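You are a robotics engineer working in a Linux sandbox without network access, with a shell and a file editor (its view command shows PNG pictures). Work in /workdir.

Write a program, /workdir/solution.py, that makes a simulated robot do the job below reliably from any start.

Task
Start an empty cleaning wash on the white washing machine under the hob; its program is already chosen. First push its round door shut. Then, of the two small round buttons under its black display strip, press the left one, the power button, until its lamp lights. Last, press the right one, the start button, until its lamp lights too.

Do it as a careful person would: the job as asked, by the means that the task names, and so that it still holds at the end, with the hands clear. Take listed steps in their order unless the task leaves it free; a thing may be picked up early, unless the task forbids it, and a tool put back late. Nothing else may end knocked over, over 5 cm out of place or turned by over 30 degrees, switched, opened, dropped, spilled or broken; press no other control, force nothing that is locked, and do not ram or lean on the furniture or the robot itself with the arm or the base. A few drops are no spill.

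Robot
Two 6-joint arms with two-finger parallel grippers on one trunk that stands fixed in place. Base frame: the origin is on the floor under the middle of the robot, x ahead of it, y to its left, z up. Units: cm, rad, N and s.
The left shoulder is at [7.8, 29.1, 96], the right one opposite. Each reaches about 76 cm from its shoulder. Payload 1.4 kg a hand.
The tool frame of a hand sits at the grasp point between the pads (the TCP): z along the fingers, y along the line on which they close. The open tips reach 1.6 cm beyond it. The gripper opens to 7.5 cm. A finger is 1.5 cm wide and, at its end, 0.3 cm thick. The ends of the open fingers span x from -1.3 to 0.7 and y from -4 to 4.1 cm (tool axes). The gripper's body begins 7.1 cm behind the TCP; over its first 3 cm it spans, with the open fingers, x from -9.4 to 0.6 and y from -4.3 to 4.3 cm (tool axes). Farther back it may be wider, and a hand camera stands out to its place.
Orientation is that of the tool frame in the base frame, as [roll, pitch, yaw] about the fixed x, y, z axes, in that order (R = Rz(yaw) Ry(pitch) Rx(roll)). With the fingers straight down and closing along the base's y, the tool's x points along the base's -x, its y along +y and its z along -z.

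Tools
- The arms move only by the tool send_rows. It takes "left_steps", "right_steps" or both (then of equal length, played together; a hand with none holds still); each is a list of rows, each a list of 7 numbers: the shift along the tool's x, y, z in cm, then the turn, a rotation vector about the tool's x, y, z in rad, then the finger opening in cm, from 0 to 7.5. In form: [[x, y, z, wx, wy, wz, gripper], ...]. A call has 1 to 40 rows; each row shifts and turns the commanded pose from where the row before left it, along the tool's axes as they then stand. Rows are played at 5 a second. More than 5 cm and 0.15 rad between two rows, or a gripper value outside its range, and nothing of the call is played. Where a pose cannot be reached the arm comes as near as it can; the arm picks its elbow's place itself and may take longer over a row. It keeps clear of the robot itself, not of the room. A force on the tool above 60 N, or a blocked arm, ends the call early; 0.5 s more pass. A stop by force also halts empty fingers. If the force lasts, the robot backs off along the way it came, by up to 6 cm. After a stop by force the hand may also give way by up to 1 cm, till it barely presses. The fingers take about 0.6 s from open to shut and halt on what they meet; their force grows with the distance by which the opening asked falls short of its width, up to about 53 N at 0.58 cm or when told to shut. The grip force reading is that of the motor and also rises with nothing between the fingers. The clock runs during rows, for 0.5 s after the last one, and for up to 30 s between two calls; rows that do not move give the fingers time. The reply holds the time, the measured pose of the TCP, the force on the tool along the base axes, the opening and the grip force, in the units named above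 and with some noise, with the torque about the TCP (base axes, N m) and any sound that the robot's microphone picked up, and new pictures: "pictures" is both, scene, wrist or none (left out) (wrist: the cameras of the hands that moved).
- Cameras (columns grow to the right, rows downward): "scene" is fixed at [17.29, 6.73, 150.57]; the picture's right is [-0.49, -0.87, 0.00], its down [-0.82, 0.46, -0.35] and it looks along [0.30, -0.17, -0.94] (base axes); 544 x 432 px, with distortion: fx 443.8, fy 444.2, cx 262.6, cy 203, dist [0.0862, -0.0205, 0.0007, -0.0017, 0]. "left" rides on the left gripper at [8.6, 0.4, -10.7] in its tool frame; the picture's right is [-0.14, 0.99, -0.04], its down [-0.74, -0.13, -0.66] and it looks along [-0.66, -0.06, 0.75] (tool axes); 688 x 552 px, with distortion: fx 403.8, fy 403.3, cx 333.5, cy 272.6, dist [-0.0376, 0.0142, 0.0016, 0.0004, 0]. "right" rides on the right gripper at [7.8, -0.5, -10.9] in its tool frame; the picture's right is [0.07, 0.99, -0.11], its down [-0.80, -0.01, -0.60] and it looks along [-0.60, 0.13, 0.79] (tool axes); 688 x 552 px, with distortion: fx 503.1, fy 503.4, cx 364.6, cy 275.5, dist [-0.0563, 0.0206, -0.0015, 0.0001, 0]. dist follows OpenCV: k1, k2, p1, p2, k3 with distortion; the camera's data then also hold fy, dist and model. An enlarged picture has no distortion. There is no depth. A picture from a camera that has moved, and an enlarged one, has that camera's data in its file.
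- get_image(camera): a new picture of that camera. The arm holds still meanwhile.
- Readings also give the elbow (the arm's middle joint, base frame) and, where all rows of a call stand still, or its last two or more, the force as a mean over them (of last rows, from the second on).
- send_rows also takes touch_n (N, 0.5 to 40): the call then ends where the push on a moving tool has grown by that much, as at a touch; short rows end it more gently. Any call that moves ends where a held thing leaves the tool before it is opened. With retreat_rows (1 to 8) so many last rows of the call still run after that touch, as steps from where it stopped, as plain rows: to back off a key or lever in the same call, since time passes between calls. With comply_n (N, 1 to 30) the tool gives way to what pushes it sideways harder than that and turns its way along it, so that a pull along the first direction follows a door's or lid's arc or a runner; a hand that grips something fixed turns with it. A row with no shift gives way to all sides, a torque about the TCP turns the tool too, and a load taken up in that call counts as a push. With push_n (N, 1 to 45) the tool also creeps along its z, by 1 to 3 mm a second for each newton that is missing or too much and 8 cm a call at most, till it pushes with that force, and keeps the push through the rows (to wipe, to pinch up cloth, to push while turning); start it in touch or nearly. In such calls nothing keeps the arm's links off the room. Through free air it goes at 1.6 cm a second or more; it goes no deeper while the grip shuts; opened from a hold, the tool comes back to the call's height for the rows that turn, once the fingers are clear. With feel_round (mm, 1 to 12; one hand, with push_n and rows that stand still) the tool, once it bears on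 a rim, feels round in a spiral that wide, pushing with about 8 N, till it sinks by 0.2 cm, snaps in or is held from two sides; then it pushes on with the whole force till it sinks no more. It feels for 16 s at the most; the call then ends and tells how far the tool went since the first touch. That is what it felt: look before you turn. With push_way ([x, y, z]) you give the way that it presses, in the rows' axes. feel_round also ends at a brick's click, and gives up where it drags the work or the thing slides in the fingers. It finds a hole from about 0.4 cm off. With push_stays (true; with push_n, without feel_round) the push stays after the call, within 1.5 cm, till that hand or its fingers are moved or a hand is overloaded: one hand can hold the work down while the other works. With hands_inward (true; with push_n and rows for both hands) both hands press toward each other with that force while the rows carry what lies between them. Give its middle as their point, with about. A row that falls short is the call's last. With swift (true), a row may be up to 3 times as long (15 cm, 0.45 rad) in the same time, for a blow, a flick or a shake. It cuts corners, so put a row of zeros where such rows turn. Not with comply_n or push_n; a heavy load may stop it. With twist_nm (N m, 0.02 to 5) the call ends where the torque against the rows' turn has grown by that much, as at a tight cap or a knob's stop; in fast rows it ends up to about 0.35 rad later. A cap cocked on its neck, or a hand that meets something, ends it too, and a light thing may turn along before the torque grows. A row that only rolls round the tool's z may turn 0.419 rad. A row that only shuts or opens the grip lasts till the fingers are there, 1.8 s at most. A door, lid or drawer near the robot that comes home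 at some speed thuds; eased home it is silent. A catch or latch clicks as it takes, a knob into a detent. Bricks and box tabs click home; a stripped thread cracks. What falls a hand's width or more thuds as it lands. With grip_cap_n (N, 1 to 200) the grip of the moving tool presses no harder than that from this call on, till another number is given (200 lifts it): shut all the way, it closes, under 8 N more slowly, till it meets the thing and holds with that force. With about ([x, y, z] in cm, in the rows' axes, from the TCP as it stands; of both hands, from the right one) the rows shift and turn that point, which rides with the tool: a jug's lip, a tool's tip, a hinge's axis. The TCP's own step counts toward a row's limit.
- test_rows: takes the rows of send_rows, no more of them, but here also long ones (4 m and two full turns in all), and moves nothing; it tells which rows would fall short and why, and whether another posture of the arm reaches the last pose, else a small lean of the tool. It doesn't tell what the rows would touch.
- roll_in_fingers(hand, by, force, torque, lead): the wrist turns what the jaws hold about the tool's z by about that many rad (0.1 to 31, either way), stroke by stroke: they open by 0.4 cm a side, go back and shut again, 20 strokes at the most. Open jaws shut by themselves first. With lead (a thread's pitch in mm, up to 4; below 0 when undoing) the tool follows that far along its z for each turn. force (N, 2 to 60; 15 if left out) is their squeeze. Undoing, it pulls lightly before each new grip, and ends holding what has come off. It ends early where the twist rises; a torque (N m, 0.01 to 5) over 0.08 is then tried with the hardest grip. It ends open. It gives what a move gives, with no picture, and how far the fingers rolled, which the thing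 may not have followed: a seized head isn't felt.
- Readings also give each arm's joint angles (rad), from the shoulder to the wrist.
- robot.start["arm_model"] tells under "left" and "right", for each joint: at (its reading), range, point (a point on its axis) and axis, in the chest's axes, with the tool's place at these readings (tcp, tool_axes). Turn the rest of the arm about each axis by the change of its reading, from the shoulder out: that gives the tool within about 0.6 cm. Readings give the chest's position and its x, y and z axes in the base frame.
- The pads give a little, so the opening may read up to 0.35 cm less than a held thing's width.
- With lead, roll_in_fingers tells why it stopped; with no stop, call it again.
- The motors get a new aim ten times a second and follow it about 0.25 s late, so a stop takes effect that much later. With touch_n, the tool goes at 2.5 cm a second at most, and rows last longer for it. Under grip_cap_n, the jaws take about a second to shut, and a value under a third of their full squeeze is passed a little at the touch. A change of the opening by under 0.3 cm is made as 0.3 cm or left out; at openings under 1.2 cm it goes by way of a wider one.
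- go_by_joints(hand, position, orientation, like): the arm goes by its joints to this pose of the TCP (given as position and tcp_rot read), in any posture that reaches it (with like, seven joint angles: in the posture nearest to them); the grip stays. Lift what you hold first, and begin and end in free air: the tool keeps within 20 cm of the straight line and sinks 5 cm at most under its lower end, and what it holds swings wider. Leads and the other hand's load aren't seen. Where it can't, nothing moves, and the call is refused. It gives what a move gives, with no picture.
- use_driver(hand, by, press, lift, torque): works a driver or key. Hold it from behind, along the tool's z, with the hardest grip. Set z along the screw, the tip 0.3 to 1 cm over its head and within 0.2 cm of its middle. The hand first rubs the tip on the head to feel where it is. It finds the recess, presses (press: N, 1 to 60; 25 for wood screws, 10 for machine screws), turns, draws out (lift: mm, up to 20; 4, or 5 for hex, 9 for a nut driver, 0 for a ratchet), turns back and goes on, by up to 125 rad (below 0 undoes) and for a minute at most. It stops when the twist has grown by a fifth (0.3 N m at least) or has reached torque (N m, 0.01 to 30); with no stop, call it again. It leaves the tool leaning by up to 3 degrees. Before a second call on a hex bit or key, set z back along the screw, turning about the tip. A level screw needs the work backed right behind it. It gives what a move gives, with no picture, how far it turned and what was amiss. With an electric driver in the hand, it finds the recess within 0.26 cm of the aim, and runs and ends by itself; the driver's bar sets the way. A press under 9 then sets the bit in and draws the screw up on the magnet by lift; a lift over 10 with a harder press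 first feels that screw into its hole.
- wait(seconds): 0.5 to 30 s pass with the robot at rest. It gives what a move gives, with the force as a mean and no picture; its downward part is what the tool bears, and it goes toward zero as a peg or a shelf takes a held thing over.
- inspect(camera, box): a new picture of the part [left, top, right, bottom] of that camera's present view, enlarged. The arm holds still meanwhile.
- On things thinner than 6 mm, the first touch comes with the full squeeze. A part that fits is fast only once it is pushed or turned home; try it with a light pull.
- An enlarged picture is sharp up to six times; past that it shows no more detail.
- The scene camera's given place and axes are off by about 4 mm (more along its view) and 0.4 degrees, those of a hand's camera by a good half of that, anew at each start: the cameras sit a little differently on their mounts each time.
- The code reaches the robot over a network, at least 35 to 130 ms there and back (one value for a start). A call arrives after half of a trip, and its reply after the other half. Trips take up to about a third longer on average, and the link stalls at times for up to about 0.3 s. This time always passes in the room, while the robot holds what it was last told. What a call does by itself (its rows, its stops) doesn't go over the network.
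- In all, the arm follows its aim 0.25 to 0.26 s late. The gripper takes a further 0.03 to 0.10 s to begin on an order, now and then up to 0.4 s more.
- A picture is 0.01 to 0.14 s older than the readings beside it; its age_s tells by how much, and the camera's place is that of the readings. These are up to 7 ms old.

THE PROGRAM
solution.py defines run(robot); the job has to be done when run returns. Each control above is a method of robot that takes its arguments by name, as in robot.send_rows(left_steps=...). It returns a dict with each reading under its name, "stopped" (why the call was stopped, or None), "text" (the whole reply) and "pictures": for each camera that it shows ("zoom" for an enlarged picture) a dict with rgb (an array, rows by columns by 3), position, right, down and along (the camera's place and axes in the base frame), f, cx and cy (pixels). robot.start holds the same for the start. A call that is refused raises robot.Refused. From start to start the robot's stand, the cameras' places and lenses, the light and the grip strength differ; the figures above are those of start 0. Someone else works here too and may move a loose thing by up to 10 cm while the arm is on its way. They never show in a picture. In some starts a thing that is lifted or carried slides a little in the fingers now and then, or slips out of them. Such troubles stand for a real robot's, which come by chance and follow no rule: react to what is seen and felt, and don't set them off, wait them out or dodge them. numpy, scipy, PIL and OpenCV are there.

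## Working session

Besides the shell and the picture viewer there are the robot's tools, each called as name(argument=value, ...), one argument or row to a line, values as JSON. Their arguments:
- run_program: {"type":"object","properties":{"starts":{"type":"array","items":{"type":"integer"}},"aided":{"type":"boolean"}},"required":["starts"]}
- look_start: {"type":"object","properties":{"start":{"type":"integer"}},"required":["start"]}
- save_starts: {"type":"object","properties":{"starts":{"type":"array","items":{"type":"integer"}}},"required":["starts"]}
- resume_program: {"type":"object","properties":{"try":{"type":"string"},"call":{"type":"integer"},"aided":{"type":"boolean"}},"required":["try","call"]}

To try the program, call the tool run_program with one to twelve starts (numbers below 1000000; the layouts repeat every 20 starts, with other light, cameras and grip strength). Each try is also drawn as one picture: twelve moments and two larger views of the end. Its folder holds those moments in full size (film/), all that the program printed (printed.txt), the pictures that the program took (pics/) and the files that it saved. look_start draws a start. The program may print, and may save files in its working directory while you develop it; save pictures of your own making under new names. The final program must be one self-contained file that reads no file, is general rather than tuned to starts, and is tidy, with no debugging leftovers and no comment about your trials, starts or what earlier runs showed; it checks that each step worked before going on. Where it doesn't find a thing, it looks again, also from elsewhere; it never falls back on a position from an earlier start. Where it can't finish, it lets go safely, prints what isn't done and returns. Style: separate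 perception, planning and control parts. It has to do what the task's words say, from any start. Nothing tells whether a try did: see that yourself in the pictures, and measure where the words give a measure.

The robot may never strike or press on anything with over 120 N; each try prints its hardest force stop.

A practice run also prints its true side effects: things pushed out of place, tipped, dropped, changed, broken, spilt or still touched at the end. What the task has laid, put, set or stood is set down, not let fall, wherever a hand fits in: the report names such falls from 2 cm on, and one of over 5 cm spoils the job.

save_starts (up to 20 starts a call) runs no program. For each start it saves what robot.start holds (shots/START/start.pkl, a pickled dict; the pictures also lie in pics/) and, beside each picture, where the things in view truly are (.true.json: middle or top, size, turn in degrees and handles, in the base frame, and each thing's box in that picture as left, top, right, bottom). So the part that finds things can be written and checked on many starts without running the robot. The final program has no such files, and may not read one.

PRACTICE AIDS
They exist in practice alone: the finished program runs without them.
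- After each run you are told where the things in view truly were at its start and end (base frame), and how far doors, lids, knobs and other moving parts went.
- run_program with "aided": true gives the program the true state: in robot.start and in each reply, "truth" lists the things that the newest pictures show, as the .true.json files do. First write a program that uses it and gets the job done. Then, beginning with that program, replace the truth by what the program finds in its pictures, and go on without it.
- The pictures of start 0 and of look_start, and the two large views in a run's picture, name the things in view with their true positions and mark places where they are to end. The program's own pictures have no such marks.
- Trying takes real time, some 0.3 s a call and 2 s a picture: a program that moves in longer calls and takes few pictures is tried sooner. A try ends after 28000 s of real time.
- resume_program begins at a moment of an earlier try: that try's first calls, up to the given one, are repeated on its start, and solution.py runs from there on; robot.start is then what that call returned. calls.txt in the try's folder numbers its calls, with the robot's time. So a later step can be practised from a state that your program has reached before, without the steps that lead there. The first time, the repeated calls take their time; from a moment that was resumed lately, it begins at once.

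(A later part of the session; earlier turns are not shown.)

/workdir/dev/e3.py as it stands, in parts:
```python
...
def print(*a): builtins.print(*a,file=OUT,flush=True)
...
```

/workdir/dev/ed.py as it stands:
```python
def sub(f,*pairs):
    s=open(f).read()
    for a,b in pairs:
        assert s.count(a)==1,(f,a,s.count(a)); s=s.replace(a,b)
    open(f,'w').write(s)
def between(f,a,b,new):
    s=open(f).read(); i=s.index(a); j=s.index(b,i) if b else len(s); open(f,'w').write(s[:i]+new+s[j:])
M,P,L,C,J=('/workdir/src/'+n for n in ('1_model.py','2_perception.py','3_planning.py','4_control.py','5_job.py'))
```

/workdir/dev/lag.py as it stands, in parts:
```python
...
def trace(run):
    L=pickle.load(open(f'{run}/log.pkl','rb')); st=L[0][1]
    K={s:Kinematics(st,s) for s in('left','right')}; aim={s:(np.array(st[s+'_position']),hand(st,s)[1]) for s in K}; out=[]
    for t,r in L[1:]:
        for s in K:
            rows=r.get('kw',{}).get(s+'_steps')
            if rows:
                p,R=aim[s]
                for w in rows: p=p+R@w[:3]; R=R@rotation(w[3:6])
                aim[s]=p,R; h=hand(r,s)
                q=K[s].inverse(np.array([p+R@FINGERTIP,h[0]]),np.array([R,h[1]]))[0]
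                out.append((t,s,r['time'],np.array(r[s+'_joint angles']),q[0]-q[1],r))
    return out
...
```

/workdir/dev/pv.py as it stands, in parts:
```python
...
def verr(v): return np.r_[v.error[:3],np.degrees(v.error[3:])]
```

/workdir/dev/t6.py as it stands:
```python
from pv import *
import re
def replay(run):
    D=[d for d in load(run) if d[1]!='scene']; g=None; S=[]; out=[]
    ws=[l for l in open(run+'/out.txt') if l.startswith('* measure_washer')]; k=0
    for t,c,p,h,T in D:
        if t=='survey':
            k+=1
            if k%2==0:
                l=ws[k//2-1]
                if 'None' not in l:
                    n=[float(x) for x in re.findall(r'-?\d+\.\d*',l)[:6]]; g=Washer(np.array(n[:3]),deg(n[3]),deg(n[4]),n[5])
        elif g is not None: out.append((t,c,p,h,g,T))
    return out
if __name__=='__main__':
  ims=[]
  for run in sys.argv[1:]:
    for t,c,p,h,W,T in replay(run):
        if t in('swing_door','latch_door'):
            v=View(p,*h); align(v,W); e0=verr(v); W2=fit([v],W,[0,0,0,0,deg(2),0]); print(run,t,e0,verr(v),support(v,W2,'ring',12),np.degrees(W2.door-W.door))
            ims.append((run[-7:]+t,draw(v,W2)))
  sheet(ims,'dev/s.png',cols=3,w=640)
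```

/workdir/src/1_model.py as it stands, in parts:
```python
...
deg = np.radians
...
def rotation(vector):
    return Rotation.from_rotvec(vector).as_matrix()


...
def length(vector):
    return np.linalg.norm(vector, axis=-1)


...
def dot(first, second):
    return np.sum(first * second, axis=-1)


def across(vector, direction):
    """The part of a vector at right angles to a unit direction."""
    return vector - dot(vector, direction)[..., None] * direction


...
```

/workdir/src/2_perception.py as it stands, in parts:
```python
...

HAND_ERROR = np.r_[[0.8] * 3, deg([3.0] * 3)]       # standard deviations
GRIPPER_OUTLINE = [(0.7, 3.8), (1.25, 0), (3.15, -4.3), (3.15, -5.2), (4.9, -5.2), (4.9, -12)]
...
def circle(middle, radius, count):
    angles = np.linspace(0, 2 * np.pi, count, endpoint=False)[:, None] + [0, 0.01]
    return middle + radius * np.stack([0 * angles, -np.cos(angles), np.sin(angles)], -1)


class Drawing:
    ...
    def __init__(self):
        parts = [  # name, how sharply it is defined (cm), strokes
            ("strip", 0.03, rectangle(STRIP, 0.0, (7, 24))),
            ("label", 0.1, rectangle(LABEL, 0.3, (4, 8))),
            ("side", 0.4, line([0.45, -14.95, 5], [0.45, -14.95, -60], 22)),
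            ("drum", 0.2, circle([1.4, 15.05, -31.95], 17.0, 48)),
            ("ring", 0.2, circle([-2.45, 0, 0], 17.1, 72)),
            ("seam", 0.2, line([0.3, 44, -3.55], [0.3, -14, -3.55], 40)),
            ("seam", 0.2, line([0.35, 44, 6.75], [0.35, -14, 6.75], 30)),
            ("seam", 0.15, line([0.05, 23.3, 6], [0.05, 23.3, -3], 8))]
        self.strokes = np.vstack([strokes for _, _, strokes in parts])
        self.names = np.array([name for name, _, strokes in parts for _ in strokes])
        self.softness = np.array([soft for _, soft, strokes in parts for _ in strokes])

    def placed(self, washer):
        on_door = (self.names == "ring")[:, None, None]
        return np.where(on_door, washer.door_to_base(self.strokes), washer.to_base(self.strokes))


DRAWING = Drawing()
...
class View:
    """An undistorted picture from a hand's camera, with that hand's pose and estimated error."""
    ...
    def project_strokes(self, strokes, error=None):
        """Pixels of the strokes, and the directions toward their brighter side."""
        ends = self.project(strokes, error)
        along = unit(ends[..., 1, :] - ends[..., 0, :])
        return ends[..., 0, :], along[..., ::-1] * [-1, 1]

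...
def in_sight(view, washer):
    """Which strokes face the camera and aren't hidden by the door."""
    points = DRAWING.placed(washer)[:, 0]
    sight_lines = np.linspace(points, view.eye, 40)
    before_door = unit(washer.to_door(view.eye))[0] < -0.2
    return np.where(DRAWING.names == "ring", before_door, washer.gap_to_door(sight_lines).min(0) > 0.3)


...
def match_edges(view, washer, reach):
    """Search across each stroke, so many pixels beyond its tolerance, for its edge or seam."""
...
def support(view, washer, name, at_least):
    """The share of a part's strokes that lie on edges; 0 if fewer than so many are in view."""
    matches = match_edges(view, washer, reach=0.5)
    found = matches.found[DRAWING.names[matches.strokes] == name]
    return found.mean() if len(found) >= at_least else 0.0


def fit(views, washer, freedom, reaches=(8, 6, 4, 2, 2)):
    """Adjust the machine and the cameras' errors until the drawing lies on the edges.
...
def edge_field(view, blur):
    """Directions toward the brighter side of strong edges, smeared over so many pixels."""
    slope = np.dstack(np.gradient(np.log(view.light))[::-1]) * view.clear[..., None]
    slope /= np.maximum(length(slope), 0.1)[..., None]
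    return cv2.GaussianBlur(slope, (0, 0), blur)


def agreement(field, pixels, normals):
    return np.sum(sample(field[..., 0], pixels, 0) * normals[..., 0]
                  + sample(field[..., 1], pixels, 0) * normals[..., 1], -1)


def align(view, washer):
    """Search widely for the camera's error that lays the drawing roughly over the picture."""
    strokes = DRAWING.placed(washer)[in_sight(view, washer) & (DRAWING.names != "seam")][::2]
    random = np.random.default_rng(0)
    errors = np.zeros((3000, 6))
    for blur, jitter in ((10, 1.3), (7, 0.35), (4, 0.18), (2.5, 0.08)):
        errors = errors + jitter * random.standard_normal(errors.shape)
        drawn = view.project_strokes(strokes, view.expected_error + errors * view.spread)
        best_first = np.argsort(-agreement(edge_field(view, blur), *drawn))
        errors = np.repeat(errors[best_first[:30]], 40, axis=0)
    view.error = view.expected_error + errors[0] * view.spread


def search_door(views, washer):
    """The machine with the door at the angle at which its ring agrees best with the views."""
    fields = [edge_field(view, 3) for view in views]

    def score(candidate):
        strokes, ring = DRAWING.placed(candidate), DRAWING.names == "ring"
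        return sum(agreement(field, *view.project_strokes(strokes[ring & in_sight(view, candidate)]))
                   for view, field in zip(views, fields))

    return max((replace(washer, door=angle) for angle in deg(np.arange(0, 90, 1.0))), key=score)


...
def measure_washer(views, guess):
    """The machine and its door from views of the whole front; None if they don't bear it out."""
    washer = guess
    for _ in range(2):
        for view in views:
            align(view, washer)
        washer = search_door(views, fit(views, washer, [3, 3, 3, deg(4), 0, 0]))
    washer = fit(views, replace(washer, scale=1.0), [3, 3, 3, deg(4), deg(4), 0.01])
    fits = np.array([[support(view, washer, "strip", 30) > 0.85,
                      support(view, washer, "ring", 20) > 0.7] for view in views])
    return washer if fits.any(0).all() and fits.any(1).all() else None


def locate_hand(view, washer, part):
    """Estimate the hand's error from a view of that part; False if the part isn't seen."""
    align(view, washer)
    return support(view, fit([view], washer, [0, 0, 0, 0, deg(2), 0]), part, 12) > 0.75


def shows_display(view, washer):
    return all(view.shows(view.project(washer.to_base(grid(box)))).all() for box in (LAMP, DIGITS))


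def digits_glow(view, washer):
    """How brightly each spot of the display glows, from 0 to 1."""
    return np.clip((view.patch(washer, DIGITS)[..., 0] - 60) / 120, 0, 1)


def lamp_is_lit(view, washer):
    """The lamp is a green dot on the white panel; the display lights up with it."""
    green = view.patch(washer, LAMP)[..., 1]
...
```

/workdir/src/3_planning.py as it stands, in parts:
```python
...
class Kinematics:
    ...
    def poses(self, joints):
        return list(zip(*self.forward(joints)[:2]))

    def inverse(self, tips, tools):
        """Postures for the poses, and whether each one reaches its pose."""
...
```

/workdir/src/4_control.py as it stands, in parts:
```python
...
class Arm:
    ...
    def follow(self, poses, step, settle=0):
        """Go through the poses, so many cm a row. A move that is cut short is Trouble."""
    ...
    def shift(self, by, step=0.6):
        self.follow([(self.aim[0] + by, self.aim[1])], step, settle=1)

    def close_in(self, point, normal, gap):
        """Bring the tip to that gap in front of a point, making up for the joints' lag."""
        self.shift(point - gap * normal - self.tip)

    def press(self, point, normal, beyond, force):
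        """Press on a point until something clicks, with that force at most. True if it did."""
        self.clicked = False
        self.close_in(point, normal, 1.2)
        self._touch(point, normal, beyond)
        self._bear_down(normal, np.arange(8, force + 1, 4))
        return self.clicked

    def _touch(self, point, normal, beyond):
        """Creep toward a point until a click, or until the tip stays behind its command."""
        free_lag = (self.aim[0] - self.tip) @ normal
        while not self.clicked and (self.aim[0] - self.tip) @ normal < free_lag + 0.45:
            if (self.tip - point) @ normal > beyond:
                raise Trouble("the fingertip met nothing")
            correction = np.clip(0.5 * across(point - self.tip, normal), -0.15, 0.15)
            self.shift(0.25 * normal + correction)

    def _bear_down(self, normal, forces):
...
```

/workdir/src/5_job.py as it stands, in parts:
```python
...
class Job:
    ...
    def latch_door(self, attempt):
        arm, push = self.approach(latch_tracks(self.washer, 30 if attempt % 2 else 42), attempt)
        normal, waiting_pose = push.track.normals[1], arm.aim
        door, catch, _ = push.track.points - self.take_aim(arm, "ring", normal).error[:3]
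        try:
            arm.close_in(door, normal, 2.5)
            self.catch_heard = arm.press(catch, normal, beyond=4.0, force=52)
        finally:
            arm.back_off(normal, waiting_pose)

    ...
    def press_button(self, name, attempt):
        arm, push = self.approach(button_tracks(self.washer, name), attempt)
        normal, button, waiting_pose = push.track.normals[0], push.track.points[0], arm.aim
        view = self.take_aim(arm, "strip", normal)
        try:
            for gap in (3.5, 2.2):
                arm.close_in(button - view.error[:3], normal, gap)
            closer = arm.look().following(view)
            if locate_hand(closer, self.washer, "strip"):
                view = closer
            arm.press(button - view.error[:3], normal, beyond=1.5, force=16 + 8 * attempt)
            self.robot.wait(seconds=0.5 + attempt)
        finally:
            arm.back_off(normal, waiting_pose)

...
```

View /workdir/dev/s.png

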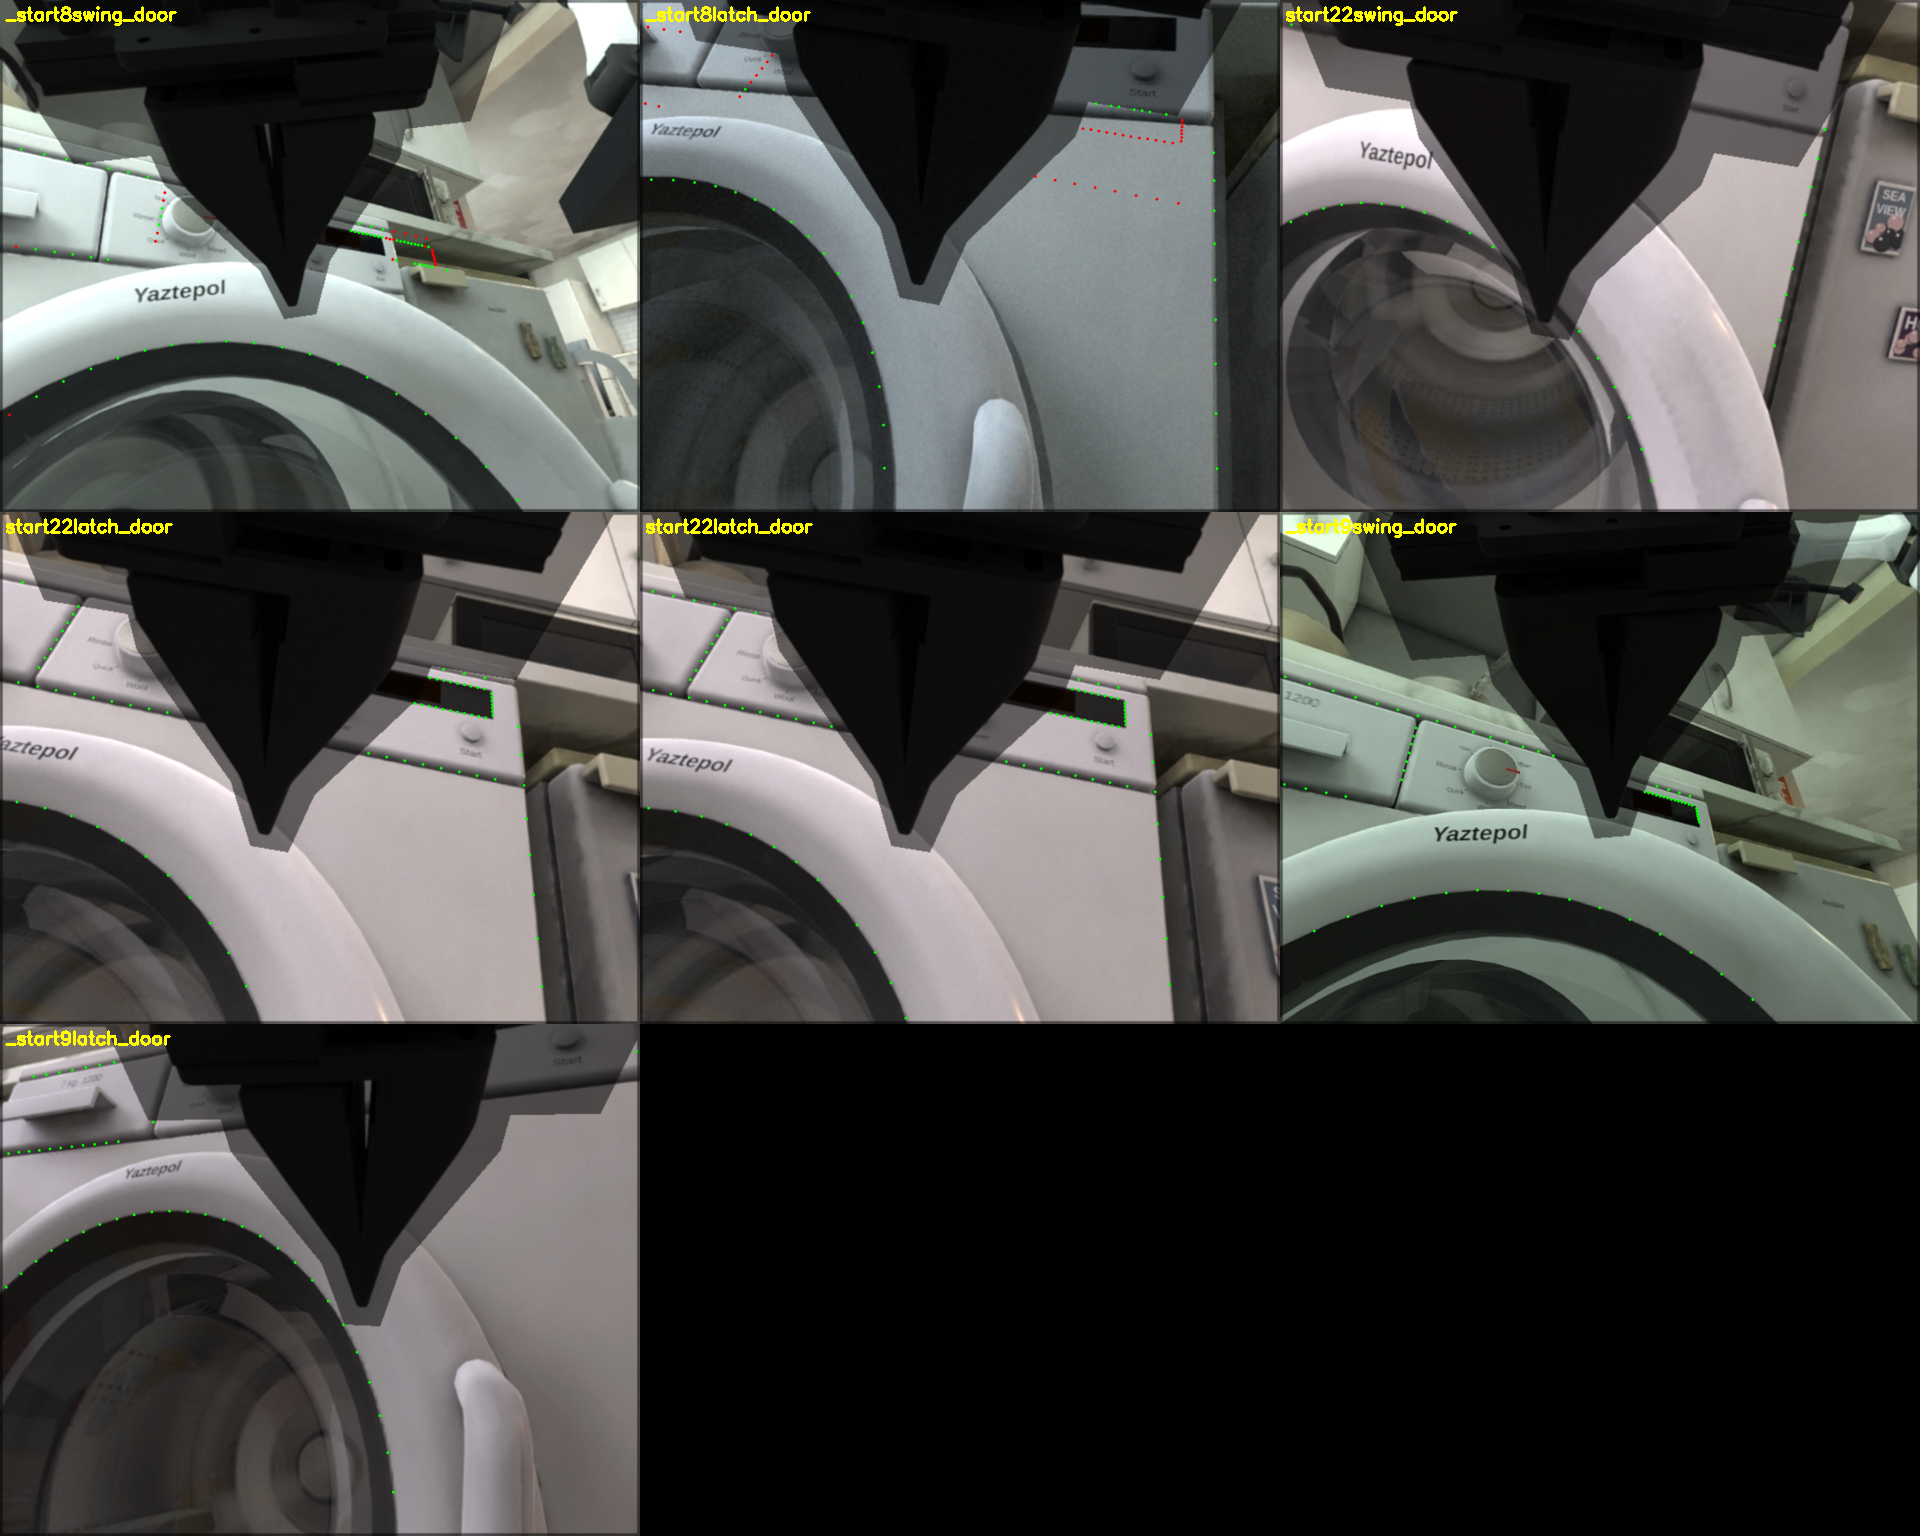

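```bash
cd /workdir && python3 - <<'E'
from sys import path; path.insert(0,'dev')
from ed import *
between(P,'def align(','def search_door','''def align(view, washer, breadth=1.2):
    """Search widely for the camera's error that lays the drawing roughly over the picture."""
    strokes = DRAWING.placed(washer)[in_sight(view, washer) & (DRAWING.names != "seam")][::2]
    random = np.random.default_rng(0)
    errors = np.zeros((3000, 6))
    for blur, jitter in ((10, breadth), (7, 0.25 * breadth), (4, 0.15), (2.5, 0.07)):
        errors = errors + jitter * random.standard_normal(errors.shape)
        drawn = view.project_strokes(strokes, view.expected_error + errors * view.spread)
        score = agreement(edge_field(view, blur), *drawn) / (1 + 0.01 * dot(errors, errors))
        errors = np.repeat(errors[np.argsort(-score)[:30]], 40, axis=0)
    view.error = view.expected_error + errors[0] * view.spread


''')
between(P,'def locate_hand(','def shows_display','''def locate_hand(view, washer, part):
    """Estimate the hand's error from a view of that part; False if the part isn't seen."""
    best_share, best_error = 0.0, view.expected_error
    for breadth in (0.8, 1.3, 0.4, 1.0, 1.7):
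        align(view, washer, breadth)
        fitted = fit([view], washer, [0, 0, 0, 0, deg(1), 0], reaches=(14, 10, 6, 4, 2, 2))
        if support(view, fitted, part, 12) > 0.75:
            share = match_edges(view, fitted, reach=0.5).found.mean()
            if share > best_share:
                best_share, best_error = share, view.error
        if best_share > 0.9:
            break
    view.error = best_error
    return best_share > 0.6


''')
sub(P,('circle([-2.45, 0, 0], 17.1, 72)','circle([-2.45, 0, 0], 17.1, 120)'),('support(view, washer, "ring", 20) > 0.7','support(view, washer, "ring", 30) > 0.7'),
 ('np.r_[[0.8] * 3, deg([3.0] * 3)]','np.r_[[1.0] * 3, deg([3.0] * 3)]'))
between(C,'    def close_in(','    def press(','''    def steer(self, goal):
        """Bring the tip to a place nearby in spite of the joints' friction.

        Each joint lags behind its command, so one that must turn back has its lag reversed.
        """
        tip, tool = self.pose
        (now, told, wanted), _ = self.kinematics.inverse(np.array([tip, self.aim[0], goal]),
                                                         np.array([tool, self.aim[1], tool]))
        lag, way = told - now, wanted - now
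        turns_back = (lag * way < 0) & (np.abs(way) > 0.002)
        command = wanted + np.where(turns_back, np.clip(-0.6 * lag, -0.012, 0.012), lag)
        self.follow(self.kinematics.poses(command[None]), step=0.6, settle=1)

''')
sub(C,('self.close_in(point, normal, 1.2)','self.steer(point - 1.2 * normal)'),
('''        free_lag = (self.aim[0] - self.tip) @ normal
        while not self.clicked and (self.aim[0] - self.tip) @ normal < free_lag + 0.45:
''','''        shortfall = 0.0
        while not self.clicked and shortfall < 0.4:
'''),
('''            correction = np.clip(0.5 * across(point - self.tip, normal), -0.15, 0.15)
            self.shift(0.25 * normal + correction)
''','''            goal = self.tip + 0.25 * normal + np.clip(0.6 * across(point - self.tip, normal), -0.3, 0.3)
            self.steer(goal)
            shortfall = max(shortfall + (goal - self.tip) @ normal - 0.03, 0.0)
'''))
sub(J,('arm.close_in(door, normal, 2.5)','arm.steer(door - 2.5 * normal)'),('arm.close_in(button - view.error[:3], normal, gap)','arm.steer(button - view.error[:3] - gap * normal)'))
E
cat > dev/t7.py <<'E'
from t6 import *
rng=np.random.default_rng(1); ims=[]; res={}
for run in sys.argv[1:]:
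    for t,c,p,h,W,T in replay(run):
        part='ring' if 'door' in t else 'strip'
        v=View(p,*h); t0=time.time(); ok=locate_hand(v,W,part); dt=time.time()-t0; ref=v.error; sh=match_edges(v,W,.5).found.mean()
        ds=[]
        for k in range(3):
            e=rng.standard_normal(6)*HAND_ERROR*1.15
            R=rotation(e[3:]).T@rotation(ref[3:]); tip=h[0]+ref[:3]-e[:3]
            q=dict(p,position=tip+R@(np.array(p['position'])-h[0]),**{n:R@p[n] for n in('right','down','along')})
            u=View(q,tip,R@h[1]); o=locate_hand(u,W,part); ds.append(length(u.error[:3]-e[:3]) if o else -1)
        res.setdefault(t,[]).extend(ds)
        if not ok or sh<0.9 or max(ds)>0.5 or min(ds)<0: print(run,t,ok,verr(v),'%.2f %.1fs'%(sh,dt),np.array(ds),flush=True)
for t,d in res.items(): d=np.array(d); print(t,len(d),'fail',(d<0).sum(),np.percentile(d[d>=0],[50,90,99,100]))
E
export PYTHONDONTWRITEBYTECODE=1; (python3 dev/t7.py runs/014_start* > /tmp/a.txt & python3 dev/t7.py runs/012_start{1,3,18} runs/013_start{2,5} > /tmp/b.txt; wait); cat /tmp/a.txt /tmp/b.txt
```

```text
runs/014_start4 swing_door True [ 0.63  0.18 -1.44  1.2   3.   -0.19] 1.00 0.2s [0.97 1.48 0.39]
runs/014_start8 swing_door True [ 0.64 -0.22 -0.98  1.62  3.02 -1.07] 1.00 0.3s [2.15 0.05 0.02]
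runs/014_start9 latch_door True [ 0.88 -0.69 -0.31 -1.31  2.18  0.26] 1.00 0.3s [1.44 2.84 0.25]
runs/014_start9 press_button_power True [ 0.81  0.76 -1.57  2.63  2.96 -0.96] 1.00 0.2s [0.05 0.61 0.1 ]
runs/014_start9 wash_is_running True [ 0.49  0.48 -1.53  2.78  2.85 -0.83] 1.00 0.3s [0.07 0.43 0.58]
swing_door 18 fail 0 [0.05 1.12 2.03 2.15]
latch_door 21 fail 0 [0.08 0.45 2.56 2.84]
press_button_power 36 fail 0 [0.05 0.13 0.52 0.61]
power_is_on 18 fail 0 [0.14 0.27 0.41 0.43]
press_button_start 36 fail 0 [0.14 0.29 0.41 0.44]
wash_is_running 48 fail 0 [0.15 0.38 0.52 0.58]
runs/012_start3 swing_door False [ 1.11 -1.06  0.86 -1.24  1.81  7.04] 0.56 1.2s [ 1.35 -1.   -1.  ]
runs/012_start18 press_button_start True [-0.53 -0.23 -0.3   0.36  3.73 -0.73] 1.00 0.3s [0.12 0.52 0.11]
runs/013_start5 swing_door True [-0.54 -0.13  0.63 -0.38 -1.27 -0.65] 0.98 0.7s [ 1.56  1.1  -1.  ]
runs/013_start5 latch_door True [ 0.23 -0.46  0.16 -0.56 -0.34 -0.32] 1.00 0.3s [0.96 2.12 0.06]
swing_door 15 fail 3 [0.04 1.33 1.54 1.56]
latch_door 15 fail 0 [0.09 0.74 1.96 2.12]
press_button_power 30 fail 0 [0.04 0.07 0.1  0.1 ]
power_is_on 15 fail 0 [0.16 0.29 0.38 0.38]
press_button_start 30 fail 0 [0.13 0.26 0.51 0.52]
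wash_is_running 36 fail 0 [0.13 0.26 0.32 0.32]
```

```bash
cd /workdir && python3 - <<'E'
from sys import path; path.insert(0,'dev')
from ed import *
sub(P,('''        drawn = view.project_strokes(strokes, view.expected_error + errors * view.spread)
        score = agreement(edge_field(view, blur), *drawn) / (1 + 0.01 * dot(errors, errors))
''','''        pixels, normals = view.project_strokes(strokes, view.expected_error + errors * view.spread)
        score = agreement(edge_field(view, blur), pixels, normals * nearness[:, None])
        score /= 1 + 0.01 * dot(errors, errors)
'''),('''    random = np.random.default_rng(0)
''','''    nearness = 1 / length(strokes[:, 0] - view.eye)
    random = np.random.default_rng(0)
'''),('return best_share > 0.6','return best_share > 0'))
sub('dev/t7.py',("        part='ring'","        if ONLY and 'door' not in t: continue\n        part='ring'"),("rng=np","import os; ONLY=os.environ.get('ONLY'); rng=np"),("range(3)","range(8 if ONLY else 3)"))
E
export PYTHONDONTWRITEBYTECODE=1 ONLY=1; (python3 dev/t7.py runs/014_start* > /tmp/a.txt & python3 dev/t7.py runs/012_start{1,3,18} runs/013_start{2,5} > /tmp/b.txt; wait); cat /tmp/a.txt /tmp/b.txt; python3 dev/t6.py runs/012_start3 runs/013_start{5,2}
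```

```text
runs/014_start22 swing_door True [ 0.79 -0.52  0.27 -0.1  -2.48  0.77] 1.00 0.2s [0.25 0.22 0.21 0.41 0.49 0.76 0.08 0.16]
runs/014_start22 latch_door True [-0.17 -1.19  0.93 -0.61 -1.05 -0.47] 1.00 0.3s [0.05 0.07 0.09 0.05 2.96 0.05 0.04 0.05]
runs/014_start4 swing_door True [ 0.63  0.18 -1.44  1.21  3.   -0.2 ] 1.00 0.2s [0.25 0.85 0.93 1.25 0.35 0.71 0.6  1.42]
runs/014_start6 swing_door True [ 0.91 -0.85 -0.57 -0.2   5.02 -0.03] 1.00 0.2s [0.03 0.03 0.01 0.02 0.02 2.22 0.03 0.02]
runs/014_start7 swing_door True [-0.29  0.21  0.19  0.21 -0.81  0.15] 1.00 0.2s [0.02 0.01 0.01 0.02 1.37 0.03 1.43 0.02]
runs/014_start7 latch_door True [ 0.37 -0.32 -0.29 -0.51  0.5  -0.37] 1.00 0.3s [0.26 0.18 0.14 0.62 2.06 0.31 0.1  0.17]
runs/014_start8 latch_door True [-0.45 -0.82  1.29 -1.74 -0.48 -1.05] 1.00 0.3s [0.52 0.04 0.12 0.18 0.43 0.04 0.04 0.7 ]
runs/014_start9 swing_door True [ 0.23  0.35 -0.28  0.15  3.46 -1.13] 1.00 0.2s [0.1  0.54 0.03 0.04 0.02 0.02 0.02 0.06]
runs/014_start9 latch_door True [ 0.87 -0.67 -0.31 -1.31  2.17  0.22] 1.00 0.3s [0.64 0.49 2.32 1.44 0.24 0.6  0.03 0.19]
swing_door 48 fail 0 [0.04 1.02 1.85 2.22]
latch_door 56 fail 0 [0.08 0.63 2.61 2.96]
runs/012_start1 swing_door True [ 0.25  0.17 -0.07 -1.08  2.8  -0.17] 1.00 0.3s [0.   0.02 0.02 0.03 1.32 0.03 0.03 0.02]
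runs/012_start3 swing_door True [ 0.85 -0.15  0.77  0.74  0.16  0.61] 0.61 1.3s [0.27 1.33 1.45 1.82 1.46 0.82 0.76 0.06]
runs/012_start18 swing_door True [ 0.22 -0.61 -0.26  0.8   4.66  0.54] 1.00 0.2s [0.04 2.66 0.03 0.02 0.03 0.03 0.15 0.01]
runs/012_start18 latch_door True [ 0.71 -0.91 -0.3  -4.41  3.24 -0.34] 1.00 0.3s [0.07 0.62 0.04 0.25 0.11 1.92 0.14 0.33]
runs/013_start5 swing_door True [-0.54 -0.13  0.63 -0.37 -1.27 -0.67] 0.98 0.3s [1.1  0.08 1.36 0.09 0.08 0.08 0.03 0.03]
swing_door 40 fail 0 [0.07 1.37 2.33 2.66]
latch_door 40 fail 0 [0.05 0.2  1.41 1.92]
runs/012_start3 swing_door [ 1.15 -0.9   0.96  0.95  1.25  3.39] [ 0.74 -0.89  0.85  0.86  0.75  4.84] 1.0 0.2606549879140805
runs/012_start3 latch_door [ 0.32 -0.2  -0.31  0.39  0.02  1.12] [ 0.09  0.1  -0.39 -1.44  0.05  0.63] 1.0 -0.1342970526740595
runs/013_start5 swing_door [ 0.01 -0.4   1.07  0.09  1.75  2.58] [ 0.52 -0.44  1.21  0.13  2.63  1.66] 1.0 -0.21732530168058017
runs/013_start5 latch_door [-0.18 -0.15  0.15 -1.05  0.02 -0.9 ] [ 0.23 -0.46  0.17 -0.55 -0.34 -0.33] 1.0 0.06864733731707302
runs/013_start2 swing_door [ 0.11 -0.95 -0.08  0.32 -3.94  1.83] [ 0.11 -0.37  0.27 -1.08 -3.29  0.95] 1.0 0.11235359687743
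runs/013_start2 latch_door [-0.52 -0.89  0.77 -0.73 -1.21 -1.48] [-0.7  -1.01  0.69 -0.69 -1.21 -1.14] 1.0 0.2694439410332589
```

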